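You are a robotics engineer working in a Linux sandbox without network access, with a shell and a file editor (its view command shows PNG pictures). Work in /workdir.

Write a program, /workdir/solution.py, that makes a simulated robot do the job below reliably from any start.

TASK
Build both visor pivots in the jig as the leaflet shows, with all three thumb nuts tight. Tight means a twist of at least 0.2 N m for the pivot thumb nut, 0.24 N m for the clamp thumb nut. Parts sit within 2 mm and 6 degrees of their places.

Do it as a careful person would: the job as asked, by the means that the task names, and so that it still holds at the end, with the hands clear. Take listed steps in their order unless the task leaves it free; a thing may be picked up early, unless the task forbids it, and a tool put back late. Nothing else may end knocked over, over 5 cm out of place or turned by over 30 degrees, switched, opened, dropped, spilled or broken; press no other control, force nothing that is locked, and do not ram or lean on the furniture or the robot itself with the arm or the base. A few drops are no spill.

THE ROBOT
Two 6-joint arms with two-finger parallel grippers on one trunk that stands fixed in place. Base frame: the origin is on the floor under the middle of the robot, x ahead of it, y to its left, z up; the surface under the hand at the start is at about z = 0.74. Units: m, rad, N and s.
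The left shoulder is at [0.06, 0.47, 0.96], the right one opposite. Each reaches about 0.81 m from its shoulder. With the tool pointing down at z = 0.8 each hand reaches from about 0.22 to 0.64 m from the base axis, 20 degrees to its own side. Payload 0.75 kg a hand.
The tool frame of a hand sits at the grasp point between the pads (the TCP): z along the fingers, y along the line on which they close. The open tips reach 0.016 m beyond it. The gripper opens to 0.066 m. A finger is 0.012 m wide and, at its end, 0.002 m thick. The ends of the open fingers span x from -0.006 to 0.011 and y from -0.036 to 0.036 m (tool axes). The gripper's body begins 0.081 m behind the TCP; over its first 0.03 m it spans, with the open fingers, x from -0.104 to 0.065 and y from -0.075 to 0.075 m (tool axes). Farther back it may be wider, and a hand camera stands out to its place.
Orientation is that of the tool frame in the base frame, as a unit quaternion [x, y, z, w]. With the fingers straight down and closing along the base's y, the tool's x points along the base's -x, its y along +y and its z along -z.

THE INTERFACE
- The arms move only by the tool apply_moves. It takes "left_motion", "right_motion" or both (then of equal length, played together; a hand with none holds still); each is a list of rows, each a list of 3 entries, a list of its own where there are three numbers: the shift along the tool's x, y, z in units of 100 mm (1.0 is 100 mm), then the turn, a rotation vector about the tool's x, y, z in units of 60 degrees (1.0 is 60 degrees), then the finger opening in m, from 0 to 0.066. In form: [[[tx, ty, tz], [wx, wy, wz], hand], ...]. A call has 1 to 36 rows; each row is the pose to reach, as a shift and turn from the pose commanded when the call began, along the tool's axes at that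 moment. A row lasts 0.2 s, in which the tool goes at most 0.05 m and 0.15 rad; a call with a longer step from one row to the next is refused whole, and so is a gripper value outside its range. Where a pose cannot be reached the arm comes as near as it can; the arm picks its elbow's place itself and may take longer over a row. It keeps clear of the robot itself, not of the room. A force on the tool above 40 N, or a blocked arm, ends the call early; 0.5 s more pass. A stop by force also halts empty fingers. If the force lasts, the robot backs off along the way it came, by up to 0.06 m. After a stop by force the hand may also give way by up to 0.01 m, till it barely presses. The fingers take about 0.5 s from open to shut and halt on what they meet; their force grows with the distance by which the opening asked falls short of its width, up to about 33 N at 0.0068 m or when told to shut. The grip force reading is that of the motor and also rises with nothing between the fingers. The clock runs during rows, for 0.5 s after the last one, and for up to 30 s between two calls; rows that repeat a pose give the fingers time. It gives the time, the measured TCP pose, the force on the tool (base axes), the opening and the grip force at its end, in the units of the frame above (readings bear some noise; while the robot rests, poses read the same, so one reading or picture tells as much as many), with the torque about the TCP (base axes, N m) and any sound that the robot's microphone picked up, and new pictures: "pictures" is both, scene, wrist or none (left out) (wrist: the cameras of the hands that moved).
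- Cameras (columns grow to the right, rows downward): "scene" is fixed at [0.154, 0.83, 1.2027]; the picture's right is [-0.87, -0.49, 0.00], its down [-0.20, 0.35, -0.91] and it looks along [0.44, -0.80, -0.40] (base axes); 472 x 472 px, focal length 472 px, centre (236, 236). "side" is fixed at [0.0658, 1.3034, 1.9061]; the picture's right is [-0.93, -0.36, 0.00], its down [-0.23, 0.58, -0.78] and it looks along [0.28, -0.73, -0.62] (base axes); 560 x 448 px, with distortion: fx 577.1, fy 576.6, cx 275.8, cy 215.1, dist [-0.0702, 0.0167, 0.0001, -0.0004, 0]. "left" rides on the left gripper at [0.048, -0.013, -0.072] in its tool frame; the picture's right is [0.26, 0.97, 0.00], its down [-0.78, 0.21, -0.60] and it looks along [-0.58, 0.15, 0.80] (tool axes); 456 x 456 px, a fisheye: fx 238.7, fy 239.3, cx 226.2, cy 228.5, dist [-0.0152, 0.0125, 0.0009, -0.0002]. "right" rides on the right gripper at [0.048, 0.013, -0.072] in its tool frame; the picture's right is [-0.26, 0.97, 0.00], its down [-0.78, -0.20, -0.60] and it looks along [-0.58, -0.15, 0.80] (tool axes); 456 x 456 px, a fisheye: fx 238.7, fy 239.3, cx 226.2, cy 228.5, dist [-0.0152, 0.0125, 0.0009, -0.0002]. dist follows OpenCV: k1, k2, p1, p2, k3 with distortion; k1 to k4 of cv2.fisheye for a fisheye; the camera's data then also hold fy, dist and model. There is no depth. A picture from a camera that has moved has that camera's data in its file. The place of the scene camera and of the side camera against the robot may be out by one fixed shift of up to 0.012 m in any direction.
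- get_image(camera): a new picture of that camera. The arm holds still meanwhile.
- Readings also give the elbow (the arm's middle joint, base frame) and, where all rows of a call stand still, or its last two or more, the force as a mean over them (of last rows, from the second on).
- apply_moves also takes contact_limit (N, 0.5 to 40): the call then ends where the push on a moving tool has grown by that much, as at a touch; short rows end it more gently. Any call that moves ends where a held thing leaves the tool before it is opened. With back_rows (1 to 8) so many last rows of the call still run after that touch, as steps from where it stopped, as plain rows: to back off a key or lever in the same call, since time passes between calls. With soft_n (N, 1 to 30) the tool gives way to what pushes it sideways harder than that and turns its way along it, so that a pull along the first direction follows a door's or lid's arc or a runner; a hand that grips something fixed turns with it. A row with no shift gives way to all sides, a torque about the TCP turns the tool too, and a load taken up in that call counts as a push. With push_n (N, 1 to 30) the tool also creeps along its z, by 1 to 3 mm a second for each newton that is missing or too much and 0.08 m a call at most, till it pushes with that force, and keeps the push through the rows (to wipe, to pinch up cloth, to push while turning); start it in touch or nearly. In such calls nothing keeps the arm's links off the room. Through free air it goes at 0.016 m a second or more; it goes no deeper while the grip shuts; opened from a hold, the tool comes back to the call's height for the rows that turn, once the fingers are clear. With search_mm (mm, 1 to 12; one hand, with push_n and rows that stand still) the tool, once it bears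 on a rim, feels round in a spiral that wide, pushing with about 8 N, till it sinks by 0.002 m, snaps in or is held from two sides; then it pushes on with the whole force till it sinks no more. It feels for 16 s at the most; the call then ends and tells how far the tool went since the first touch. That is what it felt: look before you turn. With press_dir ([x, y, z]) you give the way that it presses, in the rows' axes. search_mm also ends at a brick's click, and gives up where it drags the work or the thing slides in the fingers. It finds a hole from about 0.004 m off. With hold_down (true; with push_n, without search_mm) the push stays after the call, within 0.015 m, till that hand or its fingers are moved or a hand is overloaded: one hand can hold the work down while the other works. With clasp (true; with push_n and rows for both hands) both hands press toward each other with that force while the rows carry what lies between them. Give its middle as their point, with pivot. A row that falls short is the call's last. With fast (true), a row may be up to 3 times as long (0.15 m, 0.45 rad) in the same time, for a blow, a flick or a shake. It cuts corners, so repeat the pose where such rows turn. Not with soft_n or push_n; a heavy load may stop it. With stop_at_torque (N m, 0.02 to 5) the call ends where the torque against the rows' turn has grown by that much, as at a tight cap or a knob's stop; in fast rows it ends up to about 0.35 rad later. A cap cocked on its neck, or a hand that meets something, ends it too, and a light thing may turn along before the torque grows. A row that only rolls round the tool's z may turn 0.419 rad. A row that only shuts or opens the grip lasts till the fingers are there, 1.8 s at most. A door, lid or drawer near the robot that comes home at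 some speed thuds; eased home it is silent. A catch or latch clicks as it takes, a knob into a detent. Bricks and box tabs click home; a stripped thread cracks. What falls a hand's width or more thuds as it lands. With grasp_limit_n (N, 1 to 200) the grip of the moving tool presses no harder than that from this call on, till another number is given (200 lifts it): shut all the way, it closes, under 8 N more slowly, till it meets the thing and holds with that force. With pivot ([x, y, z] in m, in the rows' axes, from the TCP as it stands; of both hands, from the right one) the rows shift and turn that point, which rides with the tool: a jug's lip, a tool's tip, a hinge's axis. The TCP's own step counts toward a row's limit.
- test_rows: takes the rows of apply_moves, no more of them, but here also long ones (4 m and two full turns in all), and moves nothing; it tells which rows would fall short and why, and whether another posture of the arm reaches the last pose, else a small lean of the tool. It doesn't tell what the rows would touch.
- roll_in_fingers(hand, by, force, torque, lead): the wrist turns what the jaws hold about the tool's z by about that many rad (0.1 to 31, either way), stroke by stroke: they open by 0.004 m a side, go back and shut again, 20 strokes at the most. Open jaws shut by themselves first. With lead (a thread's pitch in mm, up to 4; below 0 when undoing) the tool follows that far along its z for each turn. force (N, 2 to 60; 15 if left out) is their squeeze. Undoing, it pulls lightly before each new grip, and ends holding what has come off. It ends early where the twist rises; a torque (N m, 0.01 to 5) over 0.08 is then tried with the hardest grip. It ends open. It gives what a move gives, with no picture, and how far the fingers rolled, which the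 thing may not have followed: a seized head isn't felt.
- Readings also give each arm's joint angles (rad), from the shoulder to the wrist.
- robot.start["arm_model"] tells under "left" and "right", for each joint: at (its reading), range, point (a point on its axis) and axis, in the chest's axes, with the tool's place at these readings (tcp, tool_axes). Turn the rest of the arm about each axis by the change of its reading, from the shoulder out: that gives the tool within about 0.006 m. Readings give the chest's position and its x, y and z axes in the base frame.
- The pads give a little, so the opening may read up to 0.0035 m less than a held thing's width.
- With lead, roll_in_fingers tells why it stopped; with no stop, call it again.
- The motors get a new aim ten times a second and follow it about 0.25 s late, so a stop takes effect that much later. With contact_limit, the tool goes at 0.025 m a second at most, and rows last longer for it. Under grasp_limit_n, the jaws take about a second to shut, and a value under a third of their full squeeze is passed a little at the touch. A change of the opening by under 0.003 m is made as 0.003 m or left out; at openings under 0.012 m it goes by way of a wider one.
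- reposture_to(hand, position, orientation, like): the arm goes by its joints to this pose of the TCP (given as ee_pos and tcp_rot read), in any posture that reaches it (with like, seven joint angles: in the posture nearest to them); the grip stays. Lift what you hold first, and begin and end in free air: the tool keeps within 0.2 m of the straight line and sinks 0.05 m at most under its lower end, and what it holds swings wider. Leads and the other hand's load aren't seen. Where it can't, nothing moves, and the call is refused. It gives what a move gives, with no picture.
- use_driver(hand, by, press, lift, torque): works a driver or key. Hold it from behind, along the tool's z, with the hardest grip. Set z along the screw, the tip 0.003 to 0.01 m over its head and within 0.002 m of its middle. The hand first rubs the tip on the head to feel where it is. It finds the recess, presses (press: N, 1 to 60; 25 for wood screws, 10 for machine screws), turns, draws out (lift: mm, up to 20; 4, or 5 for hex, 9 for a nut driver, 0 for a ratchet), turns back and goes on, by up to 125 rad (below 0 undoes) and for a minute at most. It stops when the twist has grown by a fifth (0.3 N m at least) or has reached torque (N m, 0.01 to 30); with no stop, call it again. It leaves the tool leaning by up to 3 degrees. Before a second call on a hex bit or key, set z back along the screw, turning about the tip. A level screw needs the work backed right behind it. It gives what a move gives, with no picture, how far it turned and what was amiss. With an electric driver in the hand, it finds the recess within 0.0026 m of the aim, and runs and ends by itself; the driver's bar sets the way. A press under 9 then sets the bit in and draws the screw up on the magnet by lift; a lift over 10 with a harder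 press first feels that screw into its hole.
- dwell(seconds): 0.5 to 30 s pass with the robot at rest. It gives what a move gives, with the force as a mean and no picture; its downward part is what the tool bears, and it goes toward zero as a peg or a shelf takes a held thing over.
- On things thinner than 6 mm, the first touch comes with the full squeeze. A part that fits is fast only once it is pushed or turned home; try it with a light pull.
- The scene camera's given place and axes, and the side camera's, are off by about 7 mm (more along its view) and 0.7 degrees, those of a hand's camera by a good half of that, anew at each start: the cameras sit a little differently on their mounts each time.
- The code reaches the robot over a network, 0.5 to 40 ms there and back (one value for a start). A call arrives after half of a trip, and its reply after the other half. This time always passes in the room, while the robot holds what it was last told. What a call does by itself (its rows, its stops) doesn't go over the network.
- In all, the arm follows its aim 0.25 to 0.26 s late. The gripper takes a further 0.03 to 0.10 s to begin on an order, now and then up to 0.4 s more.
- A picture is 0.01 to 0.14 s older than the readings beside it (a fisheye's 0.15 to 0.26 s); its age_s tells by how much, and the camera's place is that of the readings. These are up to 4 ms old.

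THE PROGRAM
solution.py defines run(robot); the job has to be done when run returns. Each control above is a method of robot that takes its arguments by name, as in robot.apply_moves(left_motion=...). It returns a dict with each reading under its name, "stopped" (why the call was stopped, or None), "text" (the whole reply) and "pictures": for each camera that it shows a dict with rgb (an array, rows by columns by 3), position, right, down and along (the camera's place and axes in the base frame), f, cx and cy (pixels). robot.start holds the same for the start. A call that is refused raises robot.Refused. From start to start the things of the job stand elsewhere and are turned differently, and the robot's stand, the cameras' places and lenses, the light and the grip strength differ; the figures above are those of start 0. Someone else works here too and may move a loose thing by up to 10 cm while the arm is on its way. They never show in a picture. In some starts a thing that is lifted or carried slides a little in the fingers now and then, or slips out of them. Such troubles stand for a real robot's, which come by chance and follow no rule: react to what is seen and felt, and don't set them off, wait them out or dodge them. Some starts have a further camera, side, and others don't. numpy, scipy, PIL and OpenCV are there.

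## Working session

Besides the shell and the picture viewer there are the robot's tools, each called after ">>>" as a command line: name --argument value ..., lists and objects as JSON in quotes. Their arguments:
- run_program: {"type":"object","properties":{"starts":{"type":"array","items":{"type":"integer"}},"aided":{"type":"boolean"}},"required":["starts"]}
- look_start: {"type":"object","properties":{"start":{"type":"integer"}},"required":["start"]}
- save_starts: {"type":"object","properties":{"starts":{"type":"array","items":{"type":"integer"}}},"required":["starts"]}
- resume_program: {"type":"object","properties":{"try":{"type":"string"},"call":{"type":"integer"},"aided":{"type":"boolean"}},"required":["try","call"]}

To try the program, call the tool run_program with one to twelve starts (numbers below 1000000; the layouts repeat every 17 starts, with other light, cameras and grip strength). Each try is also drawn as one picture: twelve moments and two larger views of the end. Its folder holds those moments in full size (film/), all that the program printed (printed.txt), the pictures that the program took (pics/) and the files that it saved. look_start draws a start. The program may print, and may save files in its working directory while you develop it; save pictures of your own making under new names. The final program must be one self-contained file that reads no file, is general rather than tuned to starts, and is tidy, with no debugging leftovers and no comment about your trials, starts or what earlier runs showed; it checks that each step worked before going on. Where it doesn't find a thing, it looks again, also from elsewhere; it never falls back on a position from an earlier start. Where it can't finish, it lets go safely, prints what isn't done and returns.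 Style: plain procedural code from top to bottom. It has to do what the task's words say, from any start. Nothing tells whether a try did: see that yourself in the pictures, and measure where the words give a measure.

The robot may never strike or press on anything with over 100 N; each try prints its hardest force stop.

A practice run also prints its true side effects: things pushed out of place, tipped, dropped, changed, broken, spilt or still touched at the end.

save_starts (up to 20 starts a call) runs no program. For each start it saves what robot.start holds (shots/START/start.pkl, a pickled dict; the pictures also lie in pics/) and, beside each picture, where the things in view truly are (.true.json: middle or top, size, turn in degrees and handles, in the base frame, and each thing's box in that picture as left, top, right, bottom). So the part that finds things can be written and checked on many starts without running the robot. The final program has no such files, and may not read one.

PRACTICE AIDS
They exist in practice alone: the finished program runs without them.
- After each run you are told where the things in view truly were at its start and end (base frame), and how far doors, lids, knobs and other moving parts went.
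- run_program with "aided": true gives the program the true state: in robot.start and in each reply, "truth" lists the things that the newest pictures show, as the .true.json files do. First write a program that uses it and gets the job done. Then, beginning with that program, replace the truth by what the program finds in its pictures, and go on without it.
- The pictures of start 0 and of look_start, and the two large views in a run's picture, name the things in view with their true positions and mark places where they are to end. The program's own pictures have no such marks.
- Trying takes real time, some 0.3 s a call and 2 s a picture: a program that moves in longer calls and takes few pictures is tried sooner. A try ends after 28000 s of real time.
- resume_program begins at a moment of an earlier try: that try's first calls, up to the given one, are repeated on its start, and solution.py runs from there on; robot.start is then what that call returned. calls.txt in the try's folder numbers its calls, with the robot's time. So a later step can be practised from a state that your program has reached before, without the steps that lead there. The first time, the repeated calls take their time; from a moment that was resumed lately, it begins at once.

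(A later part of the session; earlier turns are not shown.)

```bash
cd /workdir && ls && wc -l src/*.py w/*.py && cat build.py
```

```text
build.py
pics
runs
shots
solution.py
src
start0
w
   72 src/a_head.py
  219 src/b_arm.py
  310 src/c_cam.py
  145 src/d_find.py
   29 src/dev.py
   13 w/an1.py
   25 w/an2.py
   34 w/ba1.py
   44 w/base.py
   39 w/cal1.py
   29 w/cam.py
   39 w/data.py
   31 w/dims1.py
   32 w/dims2.py
   20 w/dims3.py
   25 w/dims4.py
  125 w/edge0.py
   27 w/kin.py
   10 w/leaf.py
    0 w/look.py
   12 w/mont.py
   12 w/show.py
   25 w/sr.py
   15 w/t_b.py
   18 w/t_cal.py
   10 w/t_fing.py
   34 w/t_fing2.py
   12 w/t_res.py
   10 w/tab.py
   48 w/x_data.py
   11 w/z2.py
    5 w/z3.py
   14 w/z4.py
   17 w/zoom.py
 1511 total
"""python build.py final|dev [files...]"""
import sys,re,glob
mode=sys.argv[1]
files=sys.argv[2:] or sorted(glob.glob('src/[a-z]_*.py'))
text=''.join(open(f).read() for f in files)
if mode=='final': text=''.join(l for l in text.splitlines(True) if not l.rstrip().endswith('#D'))
else: text+=open('src/dev.py').read()
open('solution.py','w').write(text);compile(text,'solution.py','exec');print(len(text.splitlines()),'lines')
```

```bash
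cd /workdir && cat src/a_head.py src/b_arm.py src/dev.py
```

```text
"""Builds two visor pivots in their jig. Lengths are in mm, angles in rad, poses are 4 x 4 matrices."""
import cv2
import numpy as np
from scipy.optimize import least_squares
from scipy.spatial import ConvexHull
from scipy.spatial.transform import Rotation

HANDS = ('left', 'right')
TABLE = 740.0
state = {}
arms = {}


# ---------------------------------------------------------------- poses

def shift(x=0.0, y=0.0, z=0.0):
    T = np.eye(4)
    T[:3, 3] = x, y, z
    return T


def turn(x=0.0, y=0.0, z=0.0):
    T = np.eye(4)
    T[:3, :3] = cv2.Rodrigues(np.array([x, y, z], float))[0]
    return T


def step(d):
    """The pose made of the shift d[:3] and the rotation vector d[3:]."""
    return shift(*d[:3]) @ turn(*d[3:])


def unstep(T):
    return np.r_[T[:3, 3], Rotation.from_matrix(T[:3, :3]).as_rotvec()]


def inv(T):
    U = np.eye(4)
    U[:3, :3] = T[:3, :3].T
    U[:3, 3] = -T[:3, :3].T @ T[:3, 3]
    return U


def apply(T, points):
    return np.asarray(points, float) @ T[:3, :3].T + T[:3, 3]


def norm(v):
    return np.linalg.norm(v, axis=-1)


def unit(v):
    return v / np.maximum(norm(v), 1e-9)[..., None]


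def wrap(angle):
    return (angle + np.pi) % (2 * np.pi) - np.pi


def yaw_of(T):
    return np.arctan2(T[1, 0] - T[0, 1], T[0, 0] + T[1, 1])


def tilt_of(T):
    return np.arccos(np.clip(T[2, 2], -1, 1))


def flat(x, y, z, yaw=0.0):
    return shift(x, y, z) @ turn(z=yaw)


DOWN = turn(y=np.pi)


# ---------------------------------------------------------------- arms

JOINTS = [0, 1, 3, 4, 5, 6]
WRIST = 199.7          # from the wrist's centre to the TCP
REACH = 594.0          # from the shoulder to the wrist's centre
TIP = 15.8             # from the TCP to the fingertips
OPEN = 66.0
CLEAR = 865.0          # height of the TCP on the way from place to place
LOWEST = np.array([-1.9, -1.2, 0.5, -1.3, 0.2, -2.98])
HIGHEST = np.array([1.9, 1.2, 2.9, 1.3, 2.15, 2.98])


def set_up_arm(hand, start):
    model = start['arm_model'][hand]
    chest = np.array(start['chest position'])
    home = shift(*1000 * (model['tcp'] + chest))
    home[:3, :3] = Rotation.from_matrix(np.array(model['tool_axes']).T).as_matrix()
    points = 1000 * (np.array(model['point']) + chest)[JOINTS]
    arms[hand] = dict(
        home=home, at=np.array(model['at'])[JOINTS], points=points, shoulder=points[1],
        axes=unit(np.array(model['axis'])[JOINTS]),
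        mount=inv(read_pose(hand, start)) @ picture_pose(start['pictures'][hand]),
        errors=np.zeros(12),       # of the six joints' readings, and of the camera's mount
        lag=np.array([[-2.5, 4, -0.5, -2, -4, -3], [2.8, 35, 11, 2, 4, 3]]) / 1000,
        command=None, opening=OPEN, holds=None)


def forward(hand, q, jacobian=False):
    arm = arms[hand]
    T, axes, points = np.eye(4), [], []
    for axis, point, angle in zip(arm['axes'], arm['points'], q - arm['at']):
        axes.append(T[:3, :3] @ axis)
        points.append(apply(T, point))
        joint = turn(*axis * angle)
        joint[:3, 3] = point - joint[:3, :3] @ point
        T = T @ joint
    T = T @ arm['home']
    if jacobian:
        return T, np.r_[np.cross(axes, T[:3, 3] - points).T, np.transpose(axes)]
    return T


def pose_gap(goal, T):
    return np.r_[goal[:3, 3] - T[:3, 3], cv2.Rodrigues(goal[:3, :3] @ T[:3, :3].T)[0].ravel()]


def inverse(hand, goal, q):
    scale = np.array([1, 1, 1, 300, 300, 300])
    for _ in range(25):
        T, J = forward(hand, q, True)
        J = J * scale[:, None]
        d = np.linalg.solve(J.T @ J + 5 * np.eye(6), J.T @ (pose_gap(goal, T) * scale))
        q = q + d / max(1, abs(d).max() / 0.4)
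        if abs(d).max() < 1e-5:
            break
    return q


def stretch(hand, T):
    return norm(apply(T, [0, 0, -WRIST]) - arms[hand]['shoulder'])


def posture(hand, goal):
    """The true joint angles for a pose of the tool, or None if it is out of reach."""
    if stretch(hand, goal) > REACH:
        return None
    out = apply(goal, [0, 0, -WRIST]) - arms[hand]['shoulder']
    swing = -np.arctan2(out[1], out[0])
    q = inverse(hand, goal, np.array([swing, 0.5, 1.4, 0, 1.25, swing + yaw_of(goal @ DOWN)]))
    q[5] = wrap(q[5])
    read = q - arms[hand]['errors'][:6]
    if (read < LOWEST).any() or (read > HIGHEST).any() or norm(pose_gap(goal, forward(hand, q))) > 0.2:
        return None
    return q


def read_pose(hand, reply):
    T = shift(*1000 * np.array(reply[hand + '_ee_pos']))
    T[:3, :3] = Rotation.from_quat(reply[hand + '_tcp_rot']).as_matrix()
    return T


def read_joints(hand):
    """The joint angles that agree best with both the angles and the pose as they read."""
    q = np.array(state['reply'][hand + '_joint angles'])[JOINTS]
    T, J = forward(hand, q, True)
    scale = np.array([1, 1, 1, 200, 200, 200]) / 200
    J = J * scale[:, None]
    gap = pose_gap(read_pose(hand, state['reply']), T) * scale
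    return q + np.linalg.solve(J.T @ J + np.eye(6), J.T @ gap)


def tool(hand):
    """Where the tool truly is."""
    return forward(hand, read_joints(hand) + arms[hand]['errors'][:6])


def gap_of(hand):
    return 1000 * state['reply'][hand + '_opening']


def call(control, **arguments):
    state['reply'] = getattr(state['robot'], control)(**arguments)
    return state['reply']


def send(hand, rows, **options):
    """Plays rows, each a step from the pose now commanded, with the opening that the hand has been given."""
    motion = [[[float(v) for v in d[:3] / 100], [float(v) for v in d[3:] * 3 / np.pi],
               float(arms[hand]['opening']) / 1000] for d in rows]
    reply = call('apply_moves', **{hand + '_motion': motion}, **options)
    if reply['stopped'] or 'short by' in reply['text'] or 'push_n' in options:
        arms[hand]['command'] = None
    return reply


def regain_command(hand):
    """After a call that ends where it finds it, tells the arm anew to be where it is."""
    q = read_joints(hand)
    q[1] -= 0.012
    q = np.clip(q, LOWEST - 0.05, HIGHEST + 0.05)
    T = forward(hand, q)
    call('reposture_to', hand=hand, position=(T[:3, 3] / 1000).tolist(),
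         orientation=Rotation.from_matrix(T[:3, :3]).as_quat().tolist(), like=np.insert(q, 2, 0).tolist())
    arms[hand]['command'] = q


def follow(hand, path, rest=0, **options):
    """Leads the joints through the readings in path, each commanded ahead by what its friction holds back."""
    arm = arms[hand]
    if arm['command'] is None:
        regain_command(hand)
    last, command, way, commands = read_joints(hand), arm['command'], np.zeros(6), []
    for q in path:
        moves = abs(q - last) > 0.0012
        way = np.where(moves, np.sign(q - last), way)
        aim = np.where(moves, q - np.where(way > 0, *arm['lag']), command)
        d = unstep(inv(forward(hand, command)) @ forward(hand, aim))
        count = int(max(norm(d[:3]) / 46, norm(d[3:]) / 0.142)) + 1
        commands += [command + (aim - command) * k / count for k in range(1, count + 1)]
        last, command = np.where(moves, q, last), aim
    commands += [command] * rest
    while commands:
        batch, commands = commands[:20], commands[20:]
        origin = inv(forward(hand, arm['command']))
        arm['command'] = batch[-1]
        send(hand, [unstep(origin @ forward(hand, q)) for q in batch], **({} if commands else options))
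        if arm['command'] is None:
            return False
    seen = read_joints(hand) - command
    for side, sign in enumerate((1, -1)):
        change = np.clip(seen - arm['lag'][side], -0.012, 0.012) * [0.2, 0.6, 0.15, 0.15, 0.1, 0.2]
        arm['lag'][side] += change * (way == sign)
    return True


def move(hand, *goals, pace=42.0, rest=0, **options):
    """Takes the tool along straight lines through true poses."""
    offsets = arms[hand]['errors'][:6]
    q0, path = read_joints(hand) + offsets, []
    for goal in goals:
        q1 = posture(hand, goal)
        if q1 is None:
            raise Trouble('the %s hand cannot reach %s' % (hand, goal[:3, 3].round()))
        start = forward(hand, q0)
        count = int(max(norm(goal[:3, 3] - start[:3, 3]) / pace, norm(unstep(inv(start) @ goal)[3:]) / 0.13)) + 1
        for k in np.arange(1, count + 1) / count:
            q = q0 + (q1 - q0) * k
            T = forward(hand, q)
            T[:3, 3] = start[:3, 3] + (goal[:3, 3] - start[:3, 3]) * k
            path.append((inverse(hand, T, q) if stretch(hand, T) < REACH + 3 else q) - offsets)
        q0 = q1
    return follow(hand, path, rest, **options)


def within_reach(hand, T, limit=REACH - 8):
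    """T, leant outward about its TCP as far as the arm's length asks."""
    out = unit((T[:3, 3] - arms[hand]['shoulder']) * [1, 1, 0])
    for lean in np.arange(0, 1.0, 0.02):
        leant = shift(*T[:3, 3]) @ turn(out[1] * lean, -out[0] * lean) @ shift(*-T[:3, 3]) @ T
        if stretch(hand, leant) < limit:
            break
    return leant


def raised(hand, T, height):
    """The pose straight above T at this height, drawn in toward the shoulder if the arm is too short for it."""
    T = shift(z=max(0.0, height - T[2, 3])) @ T
    inward = unit((arms[hand]['shoulder'] - T[:3, 3]) * [1, 1, 0])
    while stretch(hand, T) > REACH - 1:
        T = shift(*inward) @ T
    return T


def travel(hand, goal, **options):
    """Goes to a pose over the top of everything on the table."""
    here = tool(hand)
    way = [raised(hand, T, CLEAR) for T in (here, goal) if T[2, 3] < CLEAR - 12]
    if norm(here[:2, 3] - goal[:2, 3]) < 25 and min(here[2, 3], goal[2, 3]) > CLEAR - 45:
        way = []
    return move(hand, *[T for T in way if posture(hand, T) is not None], goal, **options)


def set_fingers(hand, opening, rest=1, **options):
    arms[hand]['opening'] = opening
    send(hand, [np.zeros(6)] * (1 + rest), **options)


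def park(hand):
    side = np.sign(arms[hand]['shoulder'][1])
    goal = flat(330, 420 * side, 900) @ DOWN
    if norm(tool(hand)[:3, 3] - goal[:3, 3]) > 30:
        travel(hand, goal)


class Trouble(Exception):
    """A step cannot be done."""


import pickle, time, traceback
LOG = []
DBG = open('dbg.txt', 'w')
np.set_printoptions(suppress=True, precision=1, linewidth=220)
def note(*a):
    print('[%d %.0fs]' % (state.get('calls', 0), state['reply']['time']), *a, file=DBG, flush=True)
_call = call
def call(control, **arguments):
    state['calls'] = state.get('calls', 0) + 1
    r = _call(control, **arguments)
    extra = [l for l in r['text'].split('\n') if not l.startswith(('left_', 'right_', 'time', 'chest', 'left joints', 'right joints'))]
    if extra or r['stopped']: note('  >', control, r['stopped'], extra)
    for t in r.get('truth') or []: state.setdefault('truth', {})[t['name'], round(t['centre'][1], 2)] = t
    return r
def keep(tag, view, **more):
    v = {k: view[k] for k in ('hand', 'q', 'gap', 'lens')}
    v['png'] = cv2.imencode('.png', view['rgb'])[1]
    LOG.append(dict(tag=tag, view=v, call=state['calls'], truth=state['reply'].get('truth'), **more))
_run = run
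def run(robot):
    try:
        _run(robot)
    except Exception:
        traceback.print_exc(file=DBG); traceback.print_exc(limit=-2)
    s = dict(robot.start); s['pictures'] = {k: v for k, v in s['pictures'].items() if k in HANDS}
    pickle.dump(dict(start=s, log=LOG, arms=arms, state={k: v for k, v in state.items() if k not in ('robot', 'reply', 'views')}), open('log.pkl', 'wb'))
    DBG.flush()
```

```bash
cd /workdir && cat src/c_cam.py
```

```text
# ---------------------------------------------------------------- shapes

def circle(x, y, radius, count=20):
    angles = (np.arange(count) + 0.5) * 2 * np.pi / count
    return np.c_[np.cos(angles), np.sin(angles)] * radius / np.cos(np.pi / count) + [x, y]


def box(x0, x1, y0, y1):
    return np.array([[x1, y1], [x0, y1], [x0, y0], [x1, y0]], float)


def rounded(corners, radius):
    corners, points = np.array(corners, float), []
    for before, corner, after in zip(np.roll(corners, 1, 0), corners, np.roll(corners, -1, 0)):
        a, b = unit(corner - before), unit(after - corner)
        bend = np.arccos(a @ b)
        centre = corner - a * radius * np.tan(bend / 2) + radius * np.array([-a[1], a[0]])
        angles = np.arctan2(-a[0], a[1]) + bend * np.linspace(0, 1, 5)
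        points += list(centre + radius * np.c_[np.cos(angles), np.sin(angles)])
    return np.array(points)


def solid(corners):
    """A convex body as its planes: rows (n, d) with n.p + d <= 0 inside."""
    return np.unique(ConvexHull(corners).equations.round(5), axis=0)


def depth_in(planes, points):
    """How far points lie inside a convex body (below zero: outside)."""
    return -(points @ planes[:, :3].T + planes[:, 3]).max(-1)


def blocked(planes, points, eye):
    """Which of the sight lines from points to the eye pass through a convex body."""
    room = -(points @ planes[:, :3].T + planes[:, 3] + 0.15)
    rate = (eye - points) @ planes[:, :3].T
    t = room / np.where(abs(rate) < 1e-9, 1e-9, rate)
    return np.where(rate < 0, t, 0).max(1).clip(0) < np.where(rate >= 0, t, 1).min(1).clip(None, 1)


def shape(prisms, holes=(), spacing=1.5, tint=(0, 0, 0), **facts):
    """A thing made of upright convex prisms (outline, bottom, top, weight of its edges) with holes (x, y, radius).

    Each point on its edges is a row: place, tangent, the normals of its two faces, weight, only as an outline."""
    corners = [np.r_[np.c_[o, np.full(len(o), z0)], np.c_[o, np.full(len(o), z1)]] for o, z0, z1, _ in prisms]
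    solids, up, rows = [solid(c) for c in corners], np.array([0, 0, 1.0]), []
    for outline, z0, z1, weight in prisms:
        ring = np.c_[outline, np.zeros(len(outline))]
        sides = np.roll(ring, -1, 0) - ring
        outward = np.cross(unit(sides), up)
        for j, (corner, side) in enumerate(zip(ring, sides)):
            count = max(1, round(norm(side) / spacing))
            for k in (np.arange(count) + 0.5) / count:
                rows.append(np.r_[corner + side * k + up * z1, unit(side), outward[j], up, weight, 0])
                rows.append(np.r_[corner + side * k + up * z0, unit(side), outward[j], -up, weight / 2, 0])
            for z in np.arange(z0 + 1, z1, spacing):
                rows.append(np.r_[corner + up * z, up, outward[j], outward[j - 1], weight,
                                  outward[j] @ outward[j - 1] > 0.75])
    rows = np.array([row for row in rows if row[12] > 0])
    for planes in solids:
        for sign in (0.3, -0.3):
            rows = rows[depth_in(planes, rows[:, :3] + sign * unit(rows[:, 6:9] - rows[:, 9:12])) < 0.15]
    for x, y, radius in holes:
        for rim in circle(0, 0, 1, 14):
            rim = unit(np.r_[rim, 0])
            for z, face in ((prisms[0][2], up), (prisms[0][1], -up)):
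                rows = np.r_[rows, [np.r_[[x, y, z] + rim * radius, np.cross(rim, up), face, face, 1.5, 0]]]
    corners = np.concatenate(corners)
    return dict(facts, solids=solids, edges=rows, corners=corners, tint=np.array(tint, float),
                height=prisms[0][2], middle=(corners.min(0) + corners.max(0)) / 2 * [1, 1, 0] + up * prisms[0][2] / 2,
                size=norm(np.ptp(corners[:, :2], axis=0)) / 2 / (1.414 if facts.get('round') else 1))


def post(x, y, radius, z0, z1, weight=1.0):
    return circle(x, y, radius, 12), z0, z1, weight


BODY = rounded([(60, 25), (-24, 28), (-24, -28), (60, -25)], 8)
SHAPES = dict(
    jig=shape([(box(-130, 130, -50, 50), 0, 16, 1), post(0, 0, 4, 16, 43, 0.7), post(37, -21, 2.8, 16, 22, 0.4),
               post(-37, 21, 2.8, 16, 22, 0.4), post(98, 2, 2.4, 16, 22, 0.4), post(-98, -2, 2.4, 16, 22, 0.4)],
              spacing=3),
    plate=shape([(BODY, 0, 7.5, 1), (rounded(box(-44, -18, -10, 10), 3), 0, 7.5, 1), post(0, 0, 6, 7.5, 16.6, 0),
                 post(0, 0, 3, 16.6, 36.3, 0.6), post(-17, 21, 3.4, 7.5, 17.3, 0.3), post(56, 0, 3.4, 7.5, 17.3, 0.3),
                 post(56, 0, 2, 17.3, 23.3, 0.3), post(30, -16, 2.95, 7.5, 15.1, 0.3),
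                 post(50, -16, 1.9, 7.5, 15.1, 0.3), post(32, 2, 1.9, 7.5, 15.1, 0.3),
                 post(47, 16, 2.4, 7.5, 15.1, 0.3), (box(23, 34.5, 23.5, 25.6), 7.5, 11.5, 0)],
                spacing=2, tint=(-1, -1, -1)),
    clamp=shape([(circle(0, 0, 15.8, 48), 0, 16, 1)], [(0, 0, 4.6)], tint=(1, 1, -2), round=True),
    pawl=shape([(np.array([(6.7, 5.9), (-20.4, 5.9), (-33.3, 2), (-33.3, -2), (-20.4, -5.9), (6.7, -5.9)]), 0, 9, 1)],
               [(0, 0, 2.86)], spacing=1.2, tint=(2, 0, -2)),
    buffer=shape([(circle(0, 0, 6.25, 28), 0, 8.5, 1)], [(0, 0, 2.4)], tint=(-2, 0, 2), round=True),
    catch=shape([(box(-8, 48, -6, 6), 0, 9, 1), (box(36, 48, -6, 6), 9, 15.5, 1)], [(0, 0, 3.2), (20, 0, 2.3)],
                tint=(2, -1, -1)),
    wheel=shape([(circle(0, 0, 17.8, 54), 0, 8.7, 1)], [(0, 0, 6.35)], round=True),
    cover=shape([(BODY, 0, 7.5, 1)], [(0, 0, 3.5), (56, 0, 2.35)], spacing=2, tint=(-2, 1, 1)),
    nut=shape([(circle(0, 0, 12.8, 44), 0, 11, 1)], [(0, 0, 3.6)], round=True),
    board=shape([(box(-125, 125, -120, 120), 0, 8, 1)], spacing=5))

# One finger, on the side of +y with its pad at y = 0: the blade and its root.
FINGER = [np.array([(x, y, z) for z, xs, ys in levels for x in xs for y in ys]) for levels in (
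    [(TIP, (-0.7, 9), (0, 2.5)), (-38, (-20, 20), (5, 26))],
    [(-36, (-19, 20), (4, 28)), (-50, (-24, 29), (5, 42)), (-75, (-45, 20), (5, 60))])]


def fingertips():
    """The edges of the wide open fingers that stand out against the table."""
    rows, toward = [], np.array([0.5, 0, -0.87])
    for side in (1, -1):
        for a, b, out, count in (((9, 2.5, TIP), (14.3, 13.2, -10), (0.2, 0.2, 0.1), 20),
                                 ((9, 0, TIP), (-0.7, 0, TIP), (0, -0.2, 0), 12),
                                 ((-0.7, 0, TIP), (-9.8, 2.5, -10), (0, -0.2, 0), 20)):
            a, b = (np.add(end, [0, OPEN / 2, 0]) * [1, side, 1] for end in (a, b))
            out = np.multiply(out, [1, side, 1])
            rows += [np.r_[a + (b - a) * k, unit(b - a), out + toward, out - toward, 1, 0]
                     for k in np.linspace(0.15, 0.9, count)]
    return dict(edges=np.array(rows), solids=[], tint=-np.ones(3))


SHAPES['fingers'] = fingertips()


# ---------------------------------------------------------------- cameras

def picture_pose(picture):
    T = shift(*1000 * np.array(picture['position']))
    T[:3, :3] = Rotation.from_matrix(np.transpose([picture['right'], picture['down'], picture['along']])).as_matrix()
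    return T


def take_view(hand):
    """The picture of this hand in the last reply, with all that is needed to place it."""
    picture = state['reply']['pictures'][hand]
    lens = picture['f'], picture.get('fy', picture['f']), picture['cx'], picture['cy'], np.array(picture['dist'])
    return dict(hand=hand, rgb=np.array(picture['rgb']), lens=lens, q=read_joints(hand), gap=gap_of(hand))


def look_from(hand, goal):
    if not travel(hand, goal, rest=1, pictures='wrist'):
        set_fingers(hand, arms[hand]['opening'], pictures='wrist')
    return take_view(hand)


def mount(hand, errors=None):
    errors = arms[hand]['errors'] if errors is None else errors
    return shift(*errors[6:9]) @ arms[hand]['mount'] @ turn(*errors[9:])


def view_tool(view):
    """Where the tool was. A view without joint angles is taken in the tool's own frame."""
    return np.eye(4) if view['q'] is None else forward(view['hand'], view['q'] + arms[view['hand']]['errors'][:6])


def camera(view):
    return view_tool(view) @ mount(view['hand'])


def project(view, points):
    """Pixels of points that are given in the camera's frame."""
    fx, fy, cx, cy, k = view['lens']
    r = np.maximum(np.hypot(points[..., 0], points[..., 1]), 1e-9)
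    angle = np.arctan2(r, points[..., 2])
    scale = angle * np.polyval([k[3], k[2], k[1], k[0], 1], np.minimum(angle, 1.4) ** 2) / r
    return np.stack([fx * points[..., 0] * scale + cx, fy * points[..., 1] * scale + cy], -1)


def rays(view, pixels):
    """Directions, in the camera's frame, in which pixels look."""
    fx, fy, cx, cy, k = view['lens']
    xy = (np.asarray(pixels, float) - [cx, cy]) / [fx, fy]
    bent = angle = np.maximum(norm(xy), 1e-9)
    for _ in range(4):
        angle = bent / np.polyval([k[3], k[2], k[1], k[0], 1], angle ** 2)
    return np.concatenate([xy * (np.sin(angle) / bent)[..., None], np.cos(angle)[..., None]], -1)


def on_level(view, pixels, z):
    """Where pixels see the level z."""
    C = camera(view)
    directions = rays(view, pixels) @ C[:3, :3].T
    return C[:3, 3] + directions * ((z - C[2, 3]) / np.minimum(directions[..., 2:], -0.02))


def prepare(view):
    """Adds to a view which of its pixels see past the hand, and the strength and direction of its edges."""
    if 'free' in view:
        return view
    rows, columns = view['rgb'].shape[:2]
    pixels = np.stack(np.meshgrid(np.arange(0.5, columns, 2), np.arange(0.5, rows, 2)), -1)
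    M = mount(view['hand'])
    far = apply(M, 200 * rays(view, pixels.reshape(-1, 2)))
    hidden = (far[:, 2] < M[2, 3] + 35) | (norm(pixels - view['lens'][2:4]).ravel() > 250)
    for side in (1, -1):
        for piece in FINGER:
            hidden |= blocked(solid((piece + [0, view['gap'] / 2, 0]) * [1, side, 1]), far, M[:3, 3])
    hidden = np.pad(hidden.reshape(pixels.shape[:2])[1:-1, 1:-1], 1, constant_values=True).astype(np.uint8)
    hidden = cv2.resize(hidden, (columns, rows), interpolation=cv2.INTER_NEAREST)
    view['free'] = cv2.dilate(hidden, cv2.getStructuringElement(cv2.MORPH_ELLIPSE, (7, 7))) == 0
    view['sharp'] = cv2.GaussianBlur(view['rgb'].astype(np.float32), (0, 0), 0.6)
    view['grain'] = edge_grain(view['sharp']) * view['free'][..., None]
    return view


def edge_grain(image):
    """For each pixel, (cos, sin) of twice the direction across its edge, as long as the edge is clear (0 to 1)."""
    image = cv2.GaussianBlur(image, (0, 0), 0.7)
    level = cv2.GaussianBlur(image.mean(2), (0, 0), 3)[..., None] + 25
    gx, gy = (cv2.Sobel(image, -1, *d) / 8 / level for d in ((1, 0), (0, 1)))
    grain = np.dstack([(gx * gx - gy * gy).sum(2), (2 * gx * gy).sum(2)])
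    return grain / (norm(grain)[..., None] + 0.04 ** 2)


def sample(image, pixels, how=cv2.INTER_LINEAR):
    pixels = pixels.astype(np.float32)
    return cv2.remap(image, pixels[..., 0], pixels[..., 1], how)


def is_free(view, pixels):
    rows, columns = view['free'].shape
    return view['free'][pixels[..., 1].clip(0, rows - 1).astype(int), pixels[..., 0].clip(0, columns - 1).astype(int)]


# ---------------------------------------------------------------- fitting shapes to pictures

def visible_edges(kind, T, view, others=(), C=None):
    """The rows of a shape's edges that a view shows, with a last column: +1 or -1 on its outline, else 0."""
    C = camera(view) if C is None else C
    eye, rows = apply(inv(T), C[:3, 3]), SHAPES[kind]['edges']
    first, second = (((eye - rows[:, :3]) * rows[:, k:k + 3]).sum(1) > 0 for k in (6, 9))
    outline = (first != second) * np.sign((np.cross(rows[:, 3:6], rows[:, :3] - eye)
                                           * (rows[:, 6:9] + rows[:, 9:12])).sum(1))
    rows = np.c_[rows, outline][np.where(rows[:, 13] > 0, first != second, first | second)]
    for other, U in [(kind, T)] * (len(SHAPES[kind]['solids']) > 1) + list(others):
        points, eye = apply(inv(U) @ T, rows[:, :3]), apply(inv(U), C[:3, 3])
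        rows = rows[~np.any([blocked(planes, points, eye) for planes in SHAPES[other]['solids']], 0)]
    return rows


def in_picture(rows, view, U):
    """Pixels of edge points and the directions across their edges; U is the shape's pose to the camera."""
    pixels = project(view, apply(U, rows[:, :3]))
    along = unit(project(view, apply(U, rows[:, :3] + 0.1 * rows[:, 3:6])) - pixels)
    return pixels, np.c_[along[:, 1], -along[:, 0]]


def slide(kind, poses, view, radius, others=(), blur=1.0):
    """Slides each pose over the picture to where its edges match best. Gives (score, pose), the best first."""
    grain = cv2.GaussianBlur(prepare(view)['grain'], (0, 0), blur)
    line = np.arange(-radius, radius + 0.1, max(1.0, blur))
    offsets = np.stack(np.meshgrid(line, line), -1).reshape(-1, 2)
    C, found = camera(view), []
    for T in poses:
        rows = visible_edges(kind, T, view, others, C)
        if len(rows) < 8:
            continue
        pixels, n = in_picture(rows, view, inv(C) @ T)
        wanted = np.c_[n[:, 0] ** 2 - n[:, 1] ** 2, 2 * n[:, 0] * n[:, 1]] * rows[:, 12:13]
        scores = np.einsum('pok,pk->o', sample(grain, pixels[:, None] + offsets), wanted) / rows[:, 12].sum()
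        middle = np.median(pixels, 0).clip(0, view['free'].shape[::-1])
        a, b = rays(view, [middle, middle + offsets[scores.argmax()]])
        found.append((scores.max(), C @ turn(*np.cross(a, b)) @ inv(C) @ T))
    return sorted(found, key=lambda pair: -pair[0])


def find_edges(kind, rows, view, U, reach):
    """For each edge point: its direction across, the pixel of the edge found within reach, and how clear that is."""
    pixels, n = in_picture(rows, view, U)
    line = np.arange(-reach - 1, reach + 1.01, 0.25)
    across = pixels[:, None] + line[:, None] * n[:, None]
    colours = sum(sample(view['sharp'], across + k * n[:, None, ::-1] * [1, -1], cv2.INTER_CUBIC) for k in (-0.6, 0.6))
    rise = (colours[:, 4:] - colours[:, :-4]) / (colours.mean((1, 2), keepdims=True) + 50)
    strength = norm(rise) * np.where(rise @ SHAPES[kind]['tint'] * rows[:, 14:15] > 0, 0.35, 1)
    line, middle = line[3:-3], strength[:, 1:-1]
    merit = np.sqrt(middle) * (middle >= strength[:, 2:]) * (middle >= strength[:, :-2])
    merit = merit * np.exp(-0.5 * (line / reach) ** 2)
    best, each = merit.argmax(1), np.arange(len(rows))
    a, b, c = (strength[each, best + k] for k in range(3))
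    found = pixels + n * (line[best] + 0.25 * (0.5 * (a - c) / np.minimum(a - 2 * b + c, -1e-9)).clip(-1, 1))[:, None]
    free = is_free(view, pixels)
    return n, found, (merit.max(1) > 0) * free * b * b / (b * b + 0.045 ** 2), free


def fit(kind, T, views, spread, others=(), prior=None, reaches=(3, 2, 2, 1.5)):
    """Fits a shape's pose to the edges in views. spread: how far the pose may lie from prior, along its own axes.

    Gives the pose, a score from 0 to 1, the share of its edges in sight, and the information on the pose."""
    prior = T if prior is None else prior
    cameras = [camera(prepare(view)) for view in views]
    firmness = np.diag(1 / np.square(spread))
    for reach in reaches:
        matches = []
        for view, C in zip(views, cameras):
            rows = visible_edges(kind, T, view, others, C)
            if len(rows):
                matches.append((view, inv(C), rows) + find_edges(kind, rows, view, inv(C) @ T, reach))
        for _ in range(3):
            information, pull, sums = np.zeros((6, 6)), np.zeros(6), np.full(3, 1e-6)
            for view, W, rows, n, found, clear, free in matches:
                pixels = project(view, apply(W @ T, rows[:, :3]))
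                miss = ((found - pixels) * n).sum(1)
                G = ((project(view, apply(W @ T, rows[:, :3] + 0.01 * np.eye(3)[:, None])) - pixels) * n).sum(2).T * 100
                J = np.c_[G, np.cross(rows[:, :3], G)]
                weight = rows[:, 12] * clear / (1 + (miss / (0.35 * reach)) ** 2) ** 2
                information += J.T @ (J * weight[:, None])
                pull += J.T @ (weight * miss)
                sums += rows[:, 12] @ np.c_[clear * np.exp(-miss ** 2), free, np.ones(len(rows))]
            T = T @ step(np.linalg.solve(information + firmness, pull - firmness @ unstep(inv(prior) @ T)))
    return dict(pose=T, score=sums[0] / max(sums[1], 15), seen=sums[1] / sums[2], information=information)
```

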